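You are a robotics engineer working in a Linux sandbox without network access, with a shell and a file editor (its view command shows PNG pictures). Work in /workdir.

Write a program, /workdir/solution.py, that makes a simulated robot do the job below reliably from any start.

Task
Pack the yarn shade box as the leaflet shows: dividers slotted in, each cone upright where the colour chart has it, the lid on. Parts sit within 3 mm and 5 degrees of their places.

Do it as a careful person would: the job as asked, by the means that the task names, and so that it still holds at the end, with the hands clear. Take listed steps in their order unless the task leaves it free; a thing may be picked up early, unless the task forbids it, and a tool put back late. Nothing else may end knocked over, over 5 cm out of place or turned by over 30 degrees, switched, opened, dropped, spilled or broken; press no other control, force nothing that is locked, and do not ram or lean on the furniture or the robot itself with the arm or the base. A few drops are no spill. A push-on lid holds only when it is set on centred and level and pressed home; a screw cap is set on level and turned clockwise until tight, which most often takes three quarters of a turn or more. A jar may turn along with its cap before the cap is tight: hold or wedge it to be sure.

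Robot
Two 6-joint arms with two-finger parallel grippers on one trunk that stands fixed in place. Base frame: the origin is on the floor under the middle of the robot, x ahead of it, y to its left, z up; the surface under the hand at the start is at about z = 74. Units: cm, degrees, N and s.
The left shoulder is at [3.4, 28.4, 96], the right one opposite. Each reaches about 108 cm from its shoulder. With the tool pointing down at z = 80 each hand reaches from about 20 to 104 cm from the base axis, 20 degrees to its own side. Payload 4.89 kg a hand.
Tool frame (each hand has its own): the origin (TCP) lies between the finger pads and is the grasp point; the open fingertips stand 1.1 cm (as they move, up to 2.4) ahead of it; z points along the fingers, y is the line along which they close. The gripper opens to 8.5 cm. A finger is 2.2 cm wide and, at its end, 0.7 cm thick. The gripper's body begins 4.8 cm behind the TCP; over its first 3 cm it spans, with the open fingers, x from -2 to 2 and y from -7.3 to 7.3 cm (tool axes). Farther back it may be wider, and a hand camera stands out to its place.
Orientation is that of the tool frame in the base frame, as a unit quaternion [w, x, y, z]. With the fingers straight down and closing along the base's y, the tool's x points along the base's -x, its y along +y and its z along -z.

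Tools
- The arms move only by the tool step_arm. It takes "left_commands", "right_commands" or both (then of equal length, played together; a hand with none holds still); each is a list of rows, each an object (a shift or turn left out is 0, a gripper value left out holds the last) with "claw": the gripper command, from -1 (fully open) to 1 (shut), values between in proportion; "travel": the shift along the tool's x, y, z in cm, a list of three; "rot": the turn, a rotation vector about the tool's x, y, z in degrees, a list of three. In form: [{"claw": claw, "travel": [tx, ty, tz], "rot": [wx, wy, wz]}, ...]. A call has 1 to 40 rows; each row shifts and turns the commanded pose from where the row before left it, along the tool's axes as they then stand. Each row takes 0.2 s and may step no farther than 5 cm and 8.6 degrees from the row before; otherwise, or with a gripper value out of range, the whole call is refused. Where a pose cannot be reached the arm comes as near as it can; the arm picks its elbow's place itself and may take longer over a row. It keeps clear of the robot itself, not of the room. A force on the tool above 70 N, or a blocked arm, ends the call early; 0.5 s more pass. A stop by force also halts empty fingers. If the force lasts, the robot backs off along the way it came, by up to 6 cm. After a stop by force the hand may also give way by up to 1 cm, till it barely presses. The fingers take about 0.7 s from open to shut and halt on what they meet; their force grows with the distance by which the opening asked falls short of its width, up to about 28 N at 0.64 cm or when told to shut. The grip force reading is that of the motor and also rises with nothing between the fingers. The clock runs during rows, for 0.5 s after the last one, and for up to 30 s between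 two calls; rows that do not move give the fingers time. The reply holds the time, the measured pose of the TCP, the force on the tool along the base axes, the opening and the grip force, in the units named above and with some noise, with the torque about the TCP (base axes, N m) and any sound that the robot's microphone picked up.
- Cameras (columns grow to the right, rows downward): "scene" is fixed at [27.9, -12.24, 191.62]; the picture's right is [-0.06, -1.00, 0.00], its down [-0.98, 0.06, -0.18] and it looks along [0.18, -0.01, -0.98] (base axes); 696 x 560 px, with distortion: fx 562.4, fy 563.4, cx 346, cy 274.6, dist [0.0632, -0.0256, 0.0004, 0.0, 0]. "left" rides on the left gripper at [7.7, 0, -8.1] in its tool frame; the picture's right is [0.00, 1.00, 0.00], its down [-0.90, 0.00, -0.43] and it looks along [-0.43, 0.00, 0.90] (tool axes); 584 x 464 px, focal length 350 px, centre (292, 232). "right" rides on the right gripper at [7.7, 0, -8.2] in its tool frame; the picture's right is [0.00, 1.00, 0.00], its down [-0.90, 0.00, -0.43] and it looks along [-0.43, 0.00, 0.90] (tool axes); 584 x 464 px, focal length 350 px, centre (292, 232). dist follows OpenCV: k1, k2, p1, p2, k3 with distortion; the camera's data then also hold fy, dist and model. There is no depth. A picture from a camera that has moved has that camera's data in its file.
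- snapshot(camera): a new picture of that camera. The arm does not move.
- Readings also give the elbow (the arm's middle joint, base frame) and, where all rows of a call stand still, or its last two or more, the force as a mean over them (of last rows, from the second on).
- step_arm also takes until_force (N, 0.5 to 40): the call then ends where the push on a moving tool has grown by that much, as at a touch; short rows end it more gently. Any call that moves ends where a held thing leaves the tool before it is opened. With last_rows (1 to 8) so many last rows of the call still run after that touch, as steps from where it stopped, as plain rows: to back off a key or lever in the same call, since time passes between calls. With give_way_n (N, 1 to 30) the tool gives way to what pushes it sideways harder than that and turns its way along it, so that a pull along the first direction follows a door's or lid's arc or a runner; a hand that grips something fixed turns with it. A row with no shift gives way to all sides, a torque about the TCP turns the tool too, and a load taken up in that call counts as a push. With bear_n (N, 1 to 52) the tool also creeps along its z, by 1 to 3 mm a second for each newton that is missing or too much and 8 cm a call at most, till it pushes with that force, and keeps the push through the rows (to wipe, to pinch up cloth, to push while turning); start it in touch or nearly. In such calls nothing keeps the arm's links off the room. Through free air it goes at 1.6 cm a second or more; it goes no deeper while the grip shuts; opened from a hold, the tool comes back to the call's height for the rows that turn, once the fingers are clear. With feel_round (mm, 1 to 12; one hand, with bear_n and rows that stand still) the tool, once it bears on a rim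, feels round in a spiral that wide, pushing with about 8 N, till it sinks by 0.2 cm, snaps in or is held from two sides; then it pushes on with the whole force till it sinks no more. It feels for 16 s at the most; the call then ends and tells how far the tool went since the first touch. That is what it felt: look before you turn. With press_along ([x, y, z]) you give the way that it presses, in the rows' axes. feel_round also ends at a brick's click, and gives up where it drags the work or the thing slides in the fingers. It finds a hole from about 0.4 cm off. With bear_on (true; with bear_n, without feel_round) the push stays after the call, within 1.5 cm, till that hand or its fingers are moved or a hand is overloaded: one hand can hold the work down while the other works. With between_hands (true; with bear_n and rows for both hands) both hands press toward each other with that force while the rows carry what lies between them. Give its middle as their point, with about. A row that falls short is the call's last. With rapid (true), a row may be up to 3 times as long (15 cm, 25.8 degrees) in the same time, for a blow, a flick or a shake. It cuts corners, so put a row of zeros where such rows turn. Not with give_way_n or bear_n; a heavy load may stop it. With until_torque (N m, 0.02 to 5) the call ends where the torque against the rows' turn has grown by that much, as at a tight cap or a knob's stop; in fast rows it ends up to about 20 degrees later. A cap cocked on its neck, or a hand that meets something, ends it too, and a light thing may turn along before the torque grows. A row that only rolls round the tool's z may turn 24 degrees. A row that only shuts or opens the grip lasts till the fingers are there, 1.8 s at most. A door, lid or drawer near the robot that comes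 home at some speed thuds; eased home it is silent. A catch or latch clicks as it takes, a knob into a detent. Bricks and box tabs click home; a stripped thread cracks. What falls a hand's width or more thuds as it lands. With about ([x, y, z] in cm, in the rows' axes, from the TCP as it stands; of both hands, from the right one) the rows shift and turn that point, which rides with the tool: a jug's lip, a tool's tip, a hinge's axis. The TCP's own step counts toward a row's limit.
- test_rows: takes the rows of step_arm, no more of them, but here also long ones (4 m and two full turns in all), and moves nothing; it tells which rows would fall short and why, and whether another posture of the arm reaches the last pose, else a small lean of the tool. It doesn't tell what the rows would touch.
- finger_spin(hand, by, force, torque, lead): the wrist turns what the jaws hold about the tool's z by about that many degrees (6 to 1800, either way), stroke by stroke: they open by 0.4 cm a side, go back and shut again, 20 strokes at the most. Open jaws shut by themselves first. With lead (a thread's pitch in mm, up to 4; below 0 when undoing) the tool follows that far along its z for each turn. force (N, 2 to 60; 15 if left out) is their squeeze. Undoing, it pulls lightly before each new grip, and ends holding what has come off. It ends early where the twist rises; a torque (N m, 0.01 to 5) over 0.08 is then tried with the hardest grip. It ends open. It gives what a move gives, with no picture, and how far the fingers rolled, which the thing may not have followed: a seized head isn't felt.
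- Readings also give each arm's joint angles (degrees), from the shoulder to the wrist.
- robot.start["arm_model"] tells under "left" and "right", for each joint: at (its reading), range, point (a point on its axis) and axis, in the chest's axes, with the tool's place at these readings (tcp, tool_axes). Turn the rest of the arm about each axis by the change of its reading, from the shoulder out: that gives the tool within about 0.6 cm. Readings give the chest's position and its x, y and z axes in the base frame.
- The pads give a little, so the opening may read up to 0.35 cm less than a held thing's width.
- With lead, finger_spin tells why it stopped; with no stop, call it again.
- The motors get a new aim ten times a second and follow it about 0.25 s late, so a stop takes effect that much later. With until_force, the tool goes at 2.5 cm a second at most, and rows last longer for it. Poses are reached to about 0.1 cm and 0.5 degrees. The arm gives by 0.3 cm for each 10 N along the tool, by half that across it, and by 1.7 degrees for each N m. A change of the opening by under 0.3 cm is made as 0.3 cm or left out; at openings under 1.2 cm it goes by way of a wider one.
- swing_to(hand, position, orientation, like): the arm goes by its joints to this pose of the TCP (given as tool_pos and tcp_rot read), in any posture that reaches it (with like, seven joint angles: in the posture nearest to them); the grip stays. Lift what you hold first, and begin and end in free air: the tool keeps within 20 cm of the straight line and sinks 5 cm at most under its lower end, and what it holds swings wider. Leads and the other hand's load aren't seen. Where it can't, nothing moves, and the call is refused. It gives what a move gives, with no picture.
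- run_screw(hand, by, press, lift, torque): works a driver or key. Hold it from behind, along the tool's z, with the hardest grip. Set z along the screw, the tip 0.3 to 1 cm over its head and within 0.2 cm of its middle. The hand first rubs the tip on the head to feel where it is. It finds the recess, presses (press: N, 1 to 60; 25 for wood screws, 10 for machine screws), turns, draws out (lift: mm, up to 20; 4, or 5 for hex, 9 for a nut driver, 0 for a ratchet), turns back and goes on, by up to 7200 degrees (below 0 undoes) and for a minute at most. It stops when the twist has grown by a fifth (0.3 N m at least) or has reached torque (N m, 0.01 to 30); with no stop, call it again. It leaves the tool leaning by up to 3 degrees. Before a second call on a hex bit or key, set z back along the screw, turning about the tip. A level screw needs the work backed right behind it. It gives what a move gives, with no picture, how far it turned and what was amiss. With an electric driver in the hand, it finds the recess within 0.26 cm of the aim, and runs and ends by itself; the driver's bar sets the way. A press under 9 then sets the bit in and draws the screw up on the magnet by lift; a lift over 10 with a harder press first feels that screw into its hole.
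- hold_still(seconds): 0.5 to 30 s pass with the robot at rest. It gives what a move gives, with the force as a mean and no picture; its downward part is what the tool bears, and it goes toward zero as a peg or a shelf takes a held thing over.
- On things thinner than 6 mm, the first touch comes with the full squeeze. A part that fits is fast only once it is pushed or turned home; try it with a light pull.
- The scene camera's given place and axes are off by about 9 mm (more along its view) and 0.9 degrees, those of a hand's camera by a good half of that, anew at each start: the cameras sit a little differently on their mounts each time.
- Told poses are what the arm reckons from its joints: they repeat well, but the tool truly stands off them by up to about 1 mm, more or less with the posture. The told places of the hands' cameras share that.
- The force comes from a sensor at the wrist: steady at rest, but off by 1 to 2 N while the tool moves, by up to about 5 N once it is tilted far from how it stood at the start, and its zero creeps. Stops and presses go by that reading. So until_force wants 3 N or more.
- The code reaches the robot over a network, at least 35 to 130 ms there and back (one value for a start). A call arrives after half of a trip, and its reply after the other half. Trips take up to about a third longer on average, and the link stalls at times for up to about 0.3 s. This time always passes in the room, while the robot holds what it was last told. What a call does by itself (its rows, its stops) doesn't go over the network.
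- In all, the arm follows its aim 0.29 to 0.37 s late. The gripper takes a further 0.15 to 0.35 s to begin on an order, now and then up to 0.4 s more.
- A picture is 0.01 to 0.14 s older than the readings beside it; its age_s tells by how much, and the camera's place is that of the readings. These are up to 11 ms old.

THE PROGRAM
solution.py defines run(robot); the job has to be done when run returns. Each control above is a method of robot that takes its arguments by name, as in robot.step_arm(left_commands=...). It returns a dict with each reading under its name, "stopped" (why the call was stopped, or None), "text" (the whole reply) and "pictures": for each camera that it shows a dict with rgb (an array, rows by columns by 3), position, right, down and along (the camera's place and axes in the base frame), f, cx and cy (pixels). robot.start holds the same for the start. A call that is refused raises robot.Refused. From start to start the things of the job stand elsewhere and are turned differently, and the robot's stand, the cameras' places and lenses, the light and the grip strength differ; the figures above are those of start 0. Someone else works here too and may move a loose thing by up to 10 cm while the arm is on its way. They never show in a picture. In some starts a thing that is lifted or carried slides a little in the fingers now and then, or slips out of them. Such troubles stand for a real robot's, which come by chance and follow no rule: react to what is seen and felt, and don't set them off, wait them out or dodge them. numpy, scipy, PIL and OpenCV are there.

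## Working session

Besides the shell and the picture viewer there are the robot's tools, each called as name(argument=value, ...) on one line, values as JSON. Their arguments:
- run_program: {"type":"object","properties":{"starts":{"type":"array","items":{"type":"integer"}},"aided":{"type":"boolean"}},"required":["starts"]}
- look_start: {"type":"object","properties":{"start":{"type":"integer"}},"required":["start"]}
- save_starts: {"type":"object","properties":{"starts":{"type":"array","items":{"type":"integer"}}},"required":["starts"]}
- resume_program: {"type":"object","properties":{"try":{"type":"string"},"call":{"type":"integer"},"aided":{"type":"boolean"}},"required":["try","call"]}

Start 0 reads:
time: 0.0
left_tool_pos: [52.57, 19.55, 105.46]
left_tcp_rot: [-0.001, 0.0, 1.0, -0.001]
left_force: [0.0, 0.0, 0.0]
left_moment: [0.0, 0.0, 0.0]
left_grip_width: 8.53
left_grip_force: 0.1
left_joint angles: [10.7, 2.4, 0.0, 100.6, 102.9, 89.9, 10.7]
left_elbow: [7.6, 41.01, 138.49]
right_tool_pos: [52.26, -20.33, 102.16]
right_tcp_rot: [0.0, 0.0, 1.0, 0.0]
right_force: [0.0, 0.0, 0.0]
right_moment: [0.0, 0.0, 0.0]
right_grip_width: 8.53
right_grip_force: 0.1
right_joint angles: [9.9, 2.7, 0.0, 105.3, 108.0, 90.0, 9.9]
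right_elbow: [7.81, -41.0, 138.5]
chest position: [0.02, 0.01, 96.02]
chest axes: [[1.0, 0.0, 0.0], [0.0, 1.0, 0.0], [0.0, 0.0, 1.0]]
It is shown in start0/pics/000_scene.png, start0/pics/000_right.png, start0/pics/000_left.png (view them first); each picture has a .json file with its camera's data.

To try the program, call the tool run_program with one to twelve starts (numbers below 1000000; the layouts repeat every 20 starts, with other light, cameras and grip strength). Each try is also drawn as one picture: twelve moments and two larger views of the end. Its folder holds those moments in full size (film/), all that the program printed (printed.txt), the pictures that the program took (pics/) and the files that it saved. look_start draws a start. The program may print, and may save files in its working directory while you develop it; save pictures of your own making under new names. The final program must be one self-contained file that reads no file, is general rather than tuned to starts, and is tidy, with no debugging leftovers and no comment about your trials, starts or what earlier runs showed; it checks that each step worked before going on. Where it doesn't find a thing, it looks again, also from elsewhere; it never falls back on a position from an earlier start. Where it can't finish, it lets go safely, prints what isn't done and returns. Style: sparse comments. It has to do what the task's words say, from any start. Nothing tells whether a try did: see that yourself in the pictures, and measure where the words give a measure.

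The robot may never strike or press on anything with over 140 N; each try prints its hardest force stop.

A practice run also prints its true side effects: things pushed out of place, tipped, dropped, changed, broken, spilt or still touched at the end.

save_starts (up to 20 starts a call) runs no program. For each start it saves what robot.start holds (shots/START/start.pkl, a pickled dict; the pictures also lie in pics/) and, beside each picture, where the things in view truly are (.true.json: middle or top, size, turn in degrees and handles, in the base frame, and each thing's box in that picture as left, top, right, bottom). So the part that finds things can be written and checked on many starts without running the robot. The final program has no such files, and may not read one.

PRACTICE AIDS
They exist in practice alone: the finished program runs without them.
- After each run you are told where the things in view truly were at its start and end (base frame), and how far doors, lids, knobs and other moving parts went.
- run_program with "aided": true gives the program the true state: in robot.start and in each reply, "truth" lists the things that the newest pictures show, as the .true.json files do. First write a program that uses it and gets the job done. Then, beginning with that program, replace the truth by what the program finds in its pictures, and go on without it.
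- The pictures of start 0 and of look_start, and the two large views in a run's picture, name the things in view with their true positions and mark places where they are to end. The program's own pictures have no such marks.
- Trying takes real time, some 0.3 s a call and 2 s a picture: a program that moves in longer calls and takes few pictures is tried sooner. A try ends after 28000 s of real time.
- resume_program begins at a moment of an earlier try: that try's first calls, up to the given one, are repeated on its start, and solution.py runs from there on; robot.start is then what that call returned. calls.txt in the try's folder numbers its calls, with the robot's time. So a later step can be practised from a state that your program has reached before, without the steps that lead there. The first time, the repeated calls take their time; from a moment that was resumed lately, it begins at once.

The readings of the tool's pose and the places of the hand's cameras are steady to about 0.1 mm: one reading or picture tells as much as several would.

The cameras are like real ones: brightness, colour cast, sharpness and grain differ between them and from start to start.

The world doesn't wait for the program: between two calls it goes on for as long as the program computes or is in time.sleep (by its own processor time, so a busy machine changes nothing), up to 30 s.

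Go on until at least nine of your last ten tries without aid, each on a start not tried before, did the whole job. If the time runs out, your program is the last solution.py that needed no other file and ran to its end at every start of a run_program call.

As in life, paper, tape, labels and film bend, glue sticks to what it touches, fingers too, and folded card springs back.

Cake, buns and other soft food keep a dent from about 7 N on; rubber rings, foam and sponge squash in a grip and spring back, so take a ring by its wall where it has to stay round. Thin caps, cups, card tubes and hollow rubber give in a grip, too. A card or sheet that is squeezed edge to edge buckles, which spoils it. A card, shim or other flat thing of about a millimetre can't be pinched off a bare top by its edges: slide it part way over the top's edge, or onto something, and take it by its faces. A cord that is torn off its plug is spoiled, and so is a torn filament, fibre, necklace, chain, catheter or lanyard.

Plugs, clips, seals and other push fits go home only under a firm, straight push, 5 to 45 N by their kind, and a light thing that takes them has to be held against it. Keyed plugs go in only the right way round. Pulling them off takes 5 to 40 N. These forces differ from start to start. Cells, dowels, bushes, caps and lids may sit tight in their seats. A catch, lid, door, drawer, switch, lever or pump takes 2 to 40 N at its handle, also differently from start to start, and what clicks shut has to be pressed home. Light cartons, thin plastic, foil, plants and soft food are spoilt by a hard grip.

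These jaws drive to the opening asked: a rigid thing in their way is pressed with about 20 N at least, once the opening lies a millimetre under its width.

```bash
cd /workdir; ls -laR . | head -50; cat start0/pics/*.json; nproc; free -g; python3 -c "import cv2, scipy, numpy; print(cv2.__version__, scipy.__version__, numpy.__version__)"; pip list 2>/dev/null
```

```text
.:
total 16
drwxr-xr-x  4 agent agent 4096 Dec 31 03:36 .
drwxr-xr-x 22 root  root  4096 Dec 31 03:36 ..
drwxr-xr-x  2 agent agent 4096 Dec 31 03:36 pics
drwxr-xr-x  3 agent agent 4096 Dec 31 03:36 start0

./pics:
total 8
drwxr-xr-x 2 agent agent 4096 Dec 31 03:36 .
drwxr-xr-x 4 agent agent 4096 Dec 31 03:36 ..

./start0:
total 12
drwxr-xr-x 3 agent agent 4096 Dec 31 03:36 .
drwxr-xr-x 4 agent agent 4096 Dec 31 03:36 ..
drwxr-xr-x 2 agent agent 4096 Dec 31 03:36 pics

./start0/pics:
total 1256
drwxr-xr-x 2 agent agent   4096 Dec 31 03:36 .
drwxr-xr-x 3 agent agent   4096 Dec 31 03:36 ..
-rw-r--r-- 1 agent agent    195 Jan  1  1970 000_left.json
-rw-r--r-- 1 agent agent 334106 Jan  1  1970 000_left.png
-rw-r--r-- 1 agent agent    192 Jan  1  1970 000_right.json
-rw-r--r-- 1 agent agent 413675 Jan  1  1970 000_right.png
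-rw-r--r-- 1 agent agent    272 Jan  1  1970 000_scene.json
-rw-r--r-- 1 agent agent 512595 Jan  1  1970 000_scene.png
{"position": [44.89, 19.58, 113.69], "right": [0.0005, 1.0, -0.0003], "down": [0.9039, -0.0003, 0.4279], "along": [0.4279, -0.0005, -0.9039], "f": 350.0, "cx": 292.0, "cy": 232.0, "age_s": 0.128}{"position": [44.57, -20.41, 110.39], "right": [0.0014, 1.0, 0.0008], "down": [0.903, -0.0016, 0.4297], "along": [0.4297, 0.0001, -0.903], "f": 350.0, "cx": 292.0, "cy": 232.0, "age_s": 0.107}{"position": [27.9, -12.24, 191.62], "right": [-0.0645, -0.9979, 0.0], "down": [-0.9816, 0.0635, -0.1803], "along": [0.1799, -0.0116, -0.9836], "f": 562.4, "cx": 346.0, "cy": 274.6, "fy": 563.4, "dist": [0.0632, -0.0256, 0.0004, 0.0, 0], "model": "radial", "age_s": 0.107}2
               total        used        free      shared  buff/cache   available
Mem:               3           0           3           0           0           3
Swap:              0           0           0
4.12.0 1.16.1 2.3.5
```

View /workdir/start0/pics/000_scene.png

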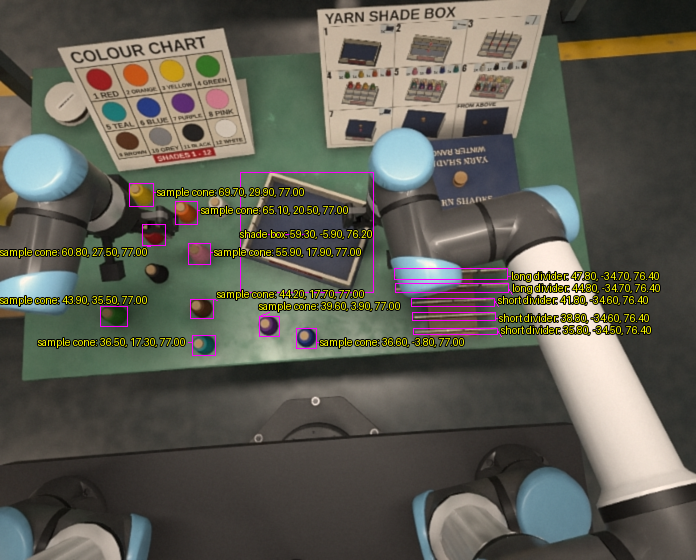

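View /workdir/start0/pics/000_right.png

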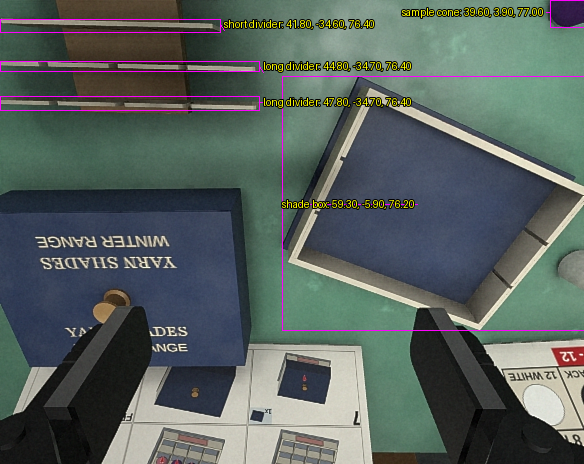

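View /workdir/start0/pics/000_left.png

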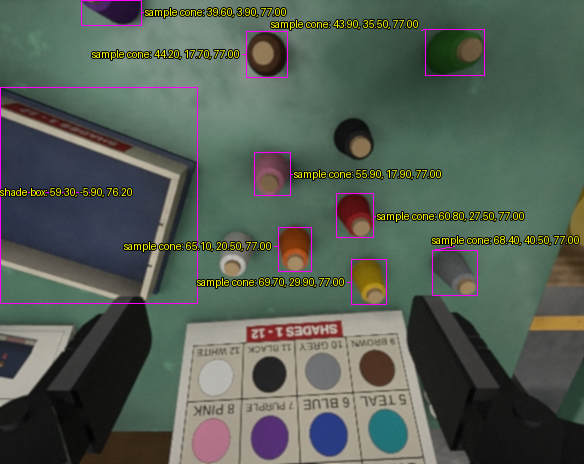

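save_starts(starts=[0,1,2,3,4,5,6,7,8,9,10,11,12,13,14,15,16,17,18,19])

```text
shots/0: start.pkl, pics/000_scene.true.json, pics/000_right.true.json, pics/000_left.true.json
shots/1: start.pkl, pics/000_scene.true.json, pics/000_right.true.json, pics/000_left.true.json
shots/2: start.pkl, pics/000_scene.true.json, pics/000_right.true.json, pics/000_left.true.json
shots/3: start.pkl, pics/000_scene.true.json, pics/000_right.true.json, pics/000_left.true.json
shots/4: start.pkl, pics/000_scene.true.json, pics/000_right.true.json, pics/000_left.true.json
shots/5: start.pkl, pics/000_scene.true.json, pics/000_right.true.json, pics/000_left.true.json
shots/6: start.pkl, pics/000_scene.true.json, pics/000_right.true.json, pics/000_left.true.json
shots/7: start.pkl, pics/000_scene.true.json, pics/000_right.true.json, pics/000_left.true.json
shots/8: start.pkl, pics/000_scene.true.json, pics/000_right.true.json, pics/000_left.true.json
shots/9: start.pkl, pics/000_scene.true.json, pics/000_right.true.json, pics/000_left.true.json
shots/10: start.pkl, pics/000_scene.true.json, pics/000_right.true.json, pics/000_left.true.json
shots/11: start.pkl, pics/000_scene.true.json, pics/000_right.true.json, pics/000_left.true.json
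shots/12: start.pkl, pics/000_scene.true.json, pics/000_right.true.json, pics/000_left.true.json
shots/13: start.pkl, pics/000_scene.true.json, pics/000_right.true.json, pics/000_left.true.json
shots/14: start.pkl, pics/000_scene.true.json, pics/000_right.true.json, pics/000_left.true.json
shots/15: start.pkl, pics/000_scene.true.json, pics/000_right.true.json, pics/000_left.true.json
shots/16: start.pkl, pics/000_scene.true.json, pics/000_right.true.json, pics/000_left.true.json
shots/17: start.pkl, pics/000_scene.true.json, pics/000_right.true.json, pics/000_left.true.json
shots/18: start.pkl, pics/000_scene.true.json, pics/000_right.true.json, pics/000_left.true.json
shots/19: start.pkl, pics/000_scene.true.json, pics/000_right.true.json, pics/000_left.true.json
```

```bash
cd /workdir; ls -R shots/0; for c in scene left right; do python3 -c "
import json
d=json.load(open('shots/0/pics/000_$c.true.json'))
print(type(d))
if isinstance(d,dict):
  for k,v in d.items():
    if isinstance(v,list):
      print(k)
      for x in v: print('  ',x)
    else: print(k,v)
else:
  for x in d: print(x)
"; done; python3 -c "
import pickle
d=pickle.load(open('shots/0/start.pkl','rb'))
for k,v in d.items():
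  if k!='pictures': print(k,':',v)
print({k:list(v) for k,v in d['pictures'].items()})
"
```

```text
shots/0:
pics
start.pkl

shots/0/pics:
000_left.json
000_left.png
000_left.true.json
000_right.json
000_right.png
000_right.true.json
000_scene.json
000_scene.png
000_scene.true.json
<class 'dict'>
time_s 0.0
things
   {'name': 'shade box', 'centre': [59.3, -5.9, 76.2], 'size': [25.1, 19.4, 4.4], 'yaw': -112.0, 'tilt': 0, 'foot_top_z': [74.0, 78.4], 'box': [240, 172, 373, 292]}
   {'name': 'long divider', 'centre': [44.8, -34.7, 76.4], 'size': [23.2, 0.3, 3.6], 'yaw': -91.0, 'tilt': 0, 'foot_top_z': [74.6, 78.2], 'box': [395, 283, 508, 292]}
   {'name': 'long divider', 'centre': [47.8, -34.7, 76.4], 'size': [23.2, 0.3, 3.6], 'yaw': -91.0, 'tilt': 0, 'foot_top_z': [74.6, 78.2], 'box': [394, 268, 507, 279]}
   {'name': 'short divider', 'centre': [35.8, -34.5, 76.4], 'size': [16.6, 0.3, 3.6], 'yaw': -91.0, 'tilt': 0, 'foot_top_z': [74.6, 78.2], 'box': [413, 328, 497, 334]}
   {'name': 'short divider', 'centre': [38.8, -34.6, 76.4], 'size': [16.6, 0.3, 3.6], 'yaw': -91.0, 'tilt': 0, 'foot_top_z': [74.6, 78.2], 'box': [412, 312, 495, 320]}
   {'name': 'short divider', 'centre': [41.8, -34.6, 76.4], 'size': [16.6, 0.3, 3.6], 'yaw': -91.0, 'tilt': 0, 'foot_top_z': [74.6, 78.2], 'box': [411, 298, 494, 306]}
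   {'name': 'sample cone', 'centre': [60.8, 27.5, 77.0], 'size': [4.1, 4.1, 6.0], 'yaw': 13.0, 'tilt': 0, 'foot_top_z': [74.0, 80.0], 'box': [142, 224, 165, 245]}
   {'name': 'sample cone', 'centre': [65.1, 20.5, 77.0], 'size': [4.1, 4.1, 6.0], 'yaw': 109.0, 'tilt': 0, 'foot_top_z': [74.0, 80.0], 'box': [175, 201, 197, 224]}
   {'name': 'sample cone', 'centre': [69.7, 29.9, 77.0], 'size': [4.1, 4.1, 6.0], 'yaw': 127.0, 'tilt': 0, 'foot_top_z': [74.0, 80.0], 'box': [129, 183, 153, 206]}
   {'name': 'sample cone', 'centre': [43.9, 35.5, 77.0], 'size': [4.1, 4.1, 6.0], 'yaw': 120.0, 'tilt': 0, 'foot_top_z': [74.0, 80.0], 'box': [100, 306, 127, 326]}
   {'name': 'sample cone', 'centre': [36.5, 17.3, 77.0], 'size': [4.1, 4.1, 6.0], 'yaw': -157.0, 'tilt': 0, 'foot_top_z': [74.0, 80.0], 'box': [192, 335, 215, 355]}
   {'name': 'sample cone', 'centre': [36.6, -3.8, 77.0], 'size': [4.1, 4.1, 6.0], 'yaw': 83.0, 'tilt': 0, 'foot_top_z': [74.0, 80.0], 'box': [296, 328, 316, 348]}
   {'name': 'sample cone', 'centre': [39.6, 3.9, 77.0], 'size': [4.1, 4.1, 6.0], 'yaw': -167.0, 'tilt': 0, 'foot_top_z': [74.0, 80.0], 'box': [259, 316, 279, 336]}
   {'name': 'sample cone', 'centre': [55.9, 17.9, 77.0], 'size': [4.1, 4.1, 6.0], 'yaw': -26.0, 'tilt': 0, 'foot_top_z': [74.0, 80.0], 'box': [188, 243, 210, 264]}
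   {'name': 'sample cone', 'centre': [44.2, 17.7, 77.0], 'size': [4.1, 4.1, 6.0], 'yaw': -75.0, 'tilt': 0, 'foot_top_z': [74.0, 80.0], 'box': [190, 299, 213, 318]}
   {'name': 'sample cone', 'centre': [68.4, 40.5, 77.0], 'size': [4.1, 4.1, 6.0], 'yaw': 131.0, 'tilt': 0, 'foot_top_z': [74.0, 80.0]}
<class 'dict'>
time_s 0.0
things
   {'name': 'shade box', 'centre': [59.3, -5.9, 76.2], 'size': [25.1, 19.4, 4.4], 'yaw': -112.0, 'tilt': 0, 'foot_top_z': [74.0, 78.4], 'box': [0, 87, 197, 303]}
   {'name': 'long divider', 'centre': [44.8, -34.7, 76.4], 'size': [23.2, 0.3, 3.6], 'yaw': -91.0, 'tilt': 0, 'foot_top_z': [74.6, 78.2]}
   {'name': 'long divider', 'centre': [47.8, -34.7, 76.4], 'size': [23.2, 0.3, 3.6], 'yaw': -91.0, 'tilt': 0, 'foot_top_z': [74.6, 78.2]}
   {'name': 'short divider', 'centre': [35.8, -34.5, 76.4], 'size': [16.6, 0.3, 3.6], 'yaw': -91.0, 'tilt': 0, 'foot_top_z': [74.6, 78.2]}
   {'name': 'short divider', 'centre': [38.8, -34.6, 76.4], 'size': [16.6, 0.3, 3.6], 'yaw': -91.0, 'tilt': 0, 'foot_top_z': [74.6, 78.2]}
   {'name': 'short divider', 'centre': [41.8, -34.6, 76.4], 'size': [16.6, 0.3, 3.6], 'yaw': -91.0, 'tilt': 0, 'foot_top_z': [74.6, 78.2]}
   {'name': 'sample cone', 'centre': [60.8, 27.5, 77.0], 'size': [4.1, 4.1, 6.0], 'yaw': 13.0, 'tilt': 0, 'foot_top_z': [74.0, 80.0], 'box': [336, 193, 373, 237]}
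   {'name': 'sample cone', 'centre': [65.1, 20.5, 77.0], 'size': [4.1, 4.1, 6.0], 'yaw': 109.0, 'tilt': 0, 'foot_top_z': [74.0, 80.0], 'box': [278, 227, 311, 271]}
   {'name': 'sample cone', 'centre': [69.7, 29.9, 77.0], 'size': [4.1, 4.1, 6.0], 'yaw': 127.0, 'tilt': 0, 'foot_top_z': [74.0, 80.0], 'box': [351, 259, 386, 304]}
   {'name': 'sample cone', 'centre': [43.9, 35.5, 77.0], 'size': [4.1, 4.1, 6.0], 'yaw': 120.0, 'tilt': 0, 'foot_top_z': [74.0, 80.0], 'box': [425, 29, 484, 75]}
   {'name': 'sample cone', 'centre': [36.5, 17.3, 77.0], 'size': [4.1, 4.1, 6.0], 'yaw': -157.0, 'tilt': 0, 'foot_top_z': [74.0, 80.0]}
   {'name': 'sample cone', 'centre': [36.6, -3.8, 77.0], 'size': [4.1, 4.1, 6.0], 'yaw': 83.0, 'tilt': 0, 'foot_top_z': [74.0, 80.0]}
   {'name': 'sample cone', 'centre': [39.6, 3.9, 77.0], 'size': [4.1, 4.1, 6.0], 'yaw': -167.0, 'tilt': 0, 'foot_top_z': [74.0, 80.0], 'box': [81, 0, 141, 25]}
   {'name': 'sample cone', 'centre': [55.9, 17.9, 77.0], 'size': [4.1, 4.1, 6.0], 'yaw': -26.0, 'tilt': 0, 'foot_top_z': [74.0, 80.0], 'box': [254, 152, 290, 195]}
   {'name': 'sample cone', 'centre': [44.2, 17.7, 77.0], 'size': [4.1, 4.1, 6.0], 'yaw': -75.0, 'tilt': 0, 'foot_top_z': [74.0, 80.0], 'box': [246, 31, 287, 77]}
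   {'name': 'sample cone', 'centre': [68.4, 40.5, 77.0], 'size': [4.1, 4.1, 6.0], 'yaw': 131.0, 'tilt': 0, 'foot_top_z': [74.0, 80.0], 'box': [432, 250, 477, 295]}
<class 'dict'>
time_s 0.0
things
   {'name': 'shade box', 'centre': [59.3, -5.9, 76.2], 'size': [25.1, 19.4, 4.4], 'yaw': -112.0, 'tilt': 0, 'foot_top_z': [74.0, 78.4], 'box': [282, 76, 584, 330]}
   {'name': 'long divider', 'centre': [44.8, -34.7, 76.4], 'size': [23.2, 0.3, 3.6], 'yaw': -91.0, 'tilt': 0, 'foot_top_z': [74.6, 78.2], 'box': [0, 61, 259, 71]}
   {'name': 'long divider', 'centre': [47.8, -34.7, 76.4], 'size': [23.2, 0.3, 3.6], 'yaw': -91.0, 'tilt': 0, 'foot_top_z': [74.6, 78.2], 'box': [0, 96, 259, 110]}
   {'name': 'short divider', 'centre': [35.8, -34.5, 76.4], 'size': [16.6, 0.3, 3.6], 'yaw': -91.0, 'tilt': 0, 'foot_top_z': [74.6, 78.2]}
   {'name': 'short divider', 'centre': [38.8, -34.6, 76.4], 'size': [16.6, 0.3, 3.6], 'yaw': -91.0, 'tilt': 0, 'foot_top_z': [74.6, 78.2]}
   {'name': 'short divider', 'centre': [41.8, -34.6, 76.4], 'size': [16.6, 0.3, 3.6], 'yaw': -91.0, 'tilt': 0, 'foot_top_z': [74.6, 78.2], 'box': [0, 19, 220, 32]}
   {'name': 'sample cone', 'centre': [60.8, 27.5, 77.0], 'size': [4.1, 4.1, 6.0], 'yaw': 13.0, 'tilt': 0, 'foot_top_z': [74.0, 80.0]}
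   {'name': 'sample cone', 'centre': [65.1, 20.5, 77.0], 'size': [4.1, 4.1, 6.0], 'yaw': 109.0, 'tilt': 0, 'foot_top_z': [74.0, 80.0]}
   {'name': 'sample cone', 'centre': [69.7, 29.9, 77.0], 'size': [4.1, 4.1, 6.0], 'yaw': 127.0, 'tilt': 0, 'foot_top_z': [74.0, 80.0]}
   {'name': 'sample cone', 'centre': [43.9, 35.5, 77.0], 'size': [4.1, 4.1, 6.0], 'yaw': 120.0, 'tilt': 0, 'foot_top_z': [74.0, 80.0]}
   {'name': 'sample cone', 'centre': [36.5, 17.3, 77.0], 'size': [4.1, 4.1, 6.0], 'yaw': -157.0, 'tilt': 0, 'foot_top_z': [74.0, 80.0]}
   {'name': 'sample cone', 'centre': [36.6, -3.8, 77.0], 'size': [4.1, 4.1, 6.0], 'yaw': 83.0, 'tilt': 0, 'foot_top_z': [74.0, 80.0]}
   {'name': 'sample cone', 'centre': [39.6, 3.9, 77.0], 'size': [4.1, 4.1, 6.0], 'yaw': -167.0, 'tilt': 0, 'foot_top_z': [74.0, 80.0], 'box': [550, 0, 584, 27]}
   {'name': 'sample cone', 'centre': [55.9, 17.9, 77.0], 'size': [4.1, 4.1, 6.0], 'yaw': -26.0, 'tilt': 0, 'foot_top_z': [74.0, 80.0]}
   {'name': 'sample cone', 'centre': [44.2, 17.7, 77.0], 'size': [4.1, 4.1, 6.0], 'yaw': -75.0, 'tilt': 0, 'foot_top_z': [74.0, 80.0]}
   {'name': 'sample cone', 'centre': [68.4, 40.5, 77.0], 'size': [4.1, 4.1, 6.0], 'yaw': 131.0, 'tilt': 0, 'foot_top_z': [74.0, 80.0]}
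stopped : None
text : time: 0.0
left_tool_pos: [52.57, 19.55, 105.46]
left_tcp_rot: [-0.001, 0.0, 1.0, -0.001]
left_force: [0.0, 0.0, 0.0]
left_moment: [0.0, 0.0, 0.0]
left_grip_width: 8.53
left_grip_force: 0.1
left_joint angles: [10.7, 2.4, 0.0, 100.6, 102.9, 89.9, 10.7]
left_elbow: [7.6, 41.01, 138.49]
right_tool_pos: [52.26, -20.33, 102.16]
right_tcp_rot: [0.0, 0.0, 1.0, 0.0]
right_force: [0.0, 0.0, 0.0]
right_moment: [0.0, 0.0, 0.0]
right_grip_width: 8.53
right_grip_force: 0.1
right_joint angles: [9.9, 2.7, 0.0, 105.3, 108.0, 90.0, 9.9]
right_elbow: [7.81, -41.0, 138.5]
chest position: [0.02, 0.01, 96.02]
chest axes: [[1.0, 0.0, 0.0], [0.0, 1.0, 0.0], [0.0, 0.0, 1.0]]
time : 0.0
left_tool_pos : [52.57, 19.55, 105.46]
left_tcp_rot : [-0.001, 0.0, 1.0, -0.001]
left_force : [0.0, 0.0, 0.0]
left_moment : [0.0, 0.0, 0.0]
left_grip_width : 8.53
left_grip_force : 0.1
left_joint angles : [10.7, 2.4, 0.0, 100.6, 102.9, 89.9, 10.7]
left_elbow : [7.6, 41.01, 138.49]
right_tool_pos : [52.26, -20.33, 102.16]
right_tcp_rot : [0.0, 0.0, 1.0, 0.0]
right_force : [0.0, 0.0, 0.0]
right_moment : [0.0, 0.0, 0.0]
right_grip_width : 8.53
right_grip_force : 0.1
right_joint angles : [9.9, 2.7, 0.0, 105.3, 108.0, 90.0, 9.9]
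right_elbow : [7.81, -41.0, 138.5]
chest position : [0.02, 0.01, 96.02]
chest axes : [[1.0, 0.0, 0.0], [0.0, 1.0, 0.0], [0.0, 0.0, 1.0]]
arm_model : {'left': {'at': [10.7, 2.36, 0.0, 100.58, 102.88, 89.93, 10.71], 'range': [[-170.0, 170.0], [-95.0, 112.0], [0.0, 0.0], [2.0, 164.0], [-66.0, 273.0], [-170.0, 170.0], [-175.0, 175.0]], 'point': [[6.0, 42.0, 0.0], [3.44, 28.44, 0.0], [3.44, 28.44, 0.0], [7.59, 40.99, 42.46], [45.13, 33.9, 33.69], [42.77, 21.42, 33.69], [52.58, 19.55, 23.68]], 'axis': [[0.0, 0.0, -1.0], [0.1856, 0.9826, 0.0], [0.0, 0.0, 0.0], [0.1856, 0.9826, 0.0], [-0.1856, -0.9826, 0.0], [0.9826, -0.1856, -0.0011], [0.0013, 0.001, 1.0]], 'slides': [False, False, False, False, False, False, False], 'tcp': [52.56, 19.53, 9.47], 'tool_axes': [[-1.0, -0.0003, 0.0013], [-0.0003, 1.0, -0.001], [-0.0013, -0.001, -1.0]]}, 'right': {'at': [9.89, 2.69, 0.0, 105.26, 107.97, 89.99, 9.92], 'range': [[-170.0, 170.0], [-95.0, 112.0], [0.0, 0.0], [2.0, 164.0], [-66.0, 273.0], [-170.0, 170.0], [-175.0, 175.0]], 'point': [[6.0, -42.0, 0.0], [3.63, -28.41, 0.0], [3.63, -28.41, 0.0], [7.84, -40.97, 42.45], [44.58, -34.56, 30.37], [42.4, -22.05, 30.37], [52.25, -20.33, 20.37]], 'axis': [[0.0, 0.0, 1.0], [-0.1718, 0.9851, 0.0], [0.0, 0.0, 0.0], [-0.1718, 0.9851, 0.0], [0.1718, -0.9851, 0.0], [-0.9851, -0.1718, -0.0003], [0.0002, 0.0001, -1.0]], 'slides': [False, False, False, False, False, False, False], 'tcp': [52.25, -20.33, 6.17], 'tool_axes': [[-1.0, 0.0004, -0.0002], [0.0004, 1.0, 0.0001], [0.0002, 0.0001, -1.0]]}}
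{'scene': ['position', 'right', 'down', 'along', 'f', 'cx', 'cy', 'fy', 'dist', 'model', 'age_s', 'rgb'], 'right': ['position', 'right', 'down', 'along', 'f', 'cx', 'cy', 'age_s', 'rgb'], 'left': ['position', 'right', 'down', 'along', 'f', 'cx', 'cy', 'age_s', 'rgb']}
```

```bash
cd /workdir; mkdir -p dev; cat > dev/mont.py <<'E'
import sys,cv2,numpy as np
def mont(files,cols,scale=1.0,labels=None):
    ims=[cv2.imread(f) if isinstance(f,str) else f for f in files]
    h=max(i.shape[0] for i in ims);w=max(i.shape[1] for i in ims)
    rows=(len(ims)+cols-1)//cols
    o=np.zeros((rows*h,cols*w,3),np.uint8)
    for k,i in enumerate(ims):
        i=i.copy()
        if labels: cv2.putText(i,str(labels[k]),(5,22),0,0.7,(0,255,255),2)
        o[k//cols*h:k//cols*h+i.shape[0],k%cols*w:k%cols*w+i.shape[1]]=i
    return cv2.resize(o,None,fx=scale,fy=scale,interpolation=cv2.INTER_AREA if scale<1 else cv2.INTER_CUBIC)
if __name__=='__main__':
    out,cols,scale=sys.argv[1],int(sys.argv[2]),float(sys.argv[3])
    cv2.imwrite(out,mont(sys.argv[4:],cols,scale,[f.split('/')[-1][:-4] for f in sys.argv[4:]]))
E
python3 -c "
import sys; sys.path.insert(0,'dev')
from mont import *
for k in range(2):
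  r=range(k*10,k*10+10) if k else range(0,10)
  cv2.imwrite(f'dev/m{k}.png',mont([cv2.imread(f'shots/{i}/pics/000_scene.png')[:420] for i in r],3,0.9,list(r)))
i=cv2.imread('shots/0/pics/000_scene.png')
cv2.imwrite('dev/a.png',cv2.resize(i[0:170,300:560],None,fx=5,fy=5,interpolation=cv2.INTER_CUBIC))
"
```

```text
(no output)
```

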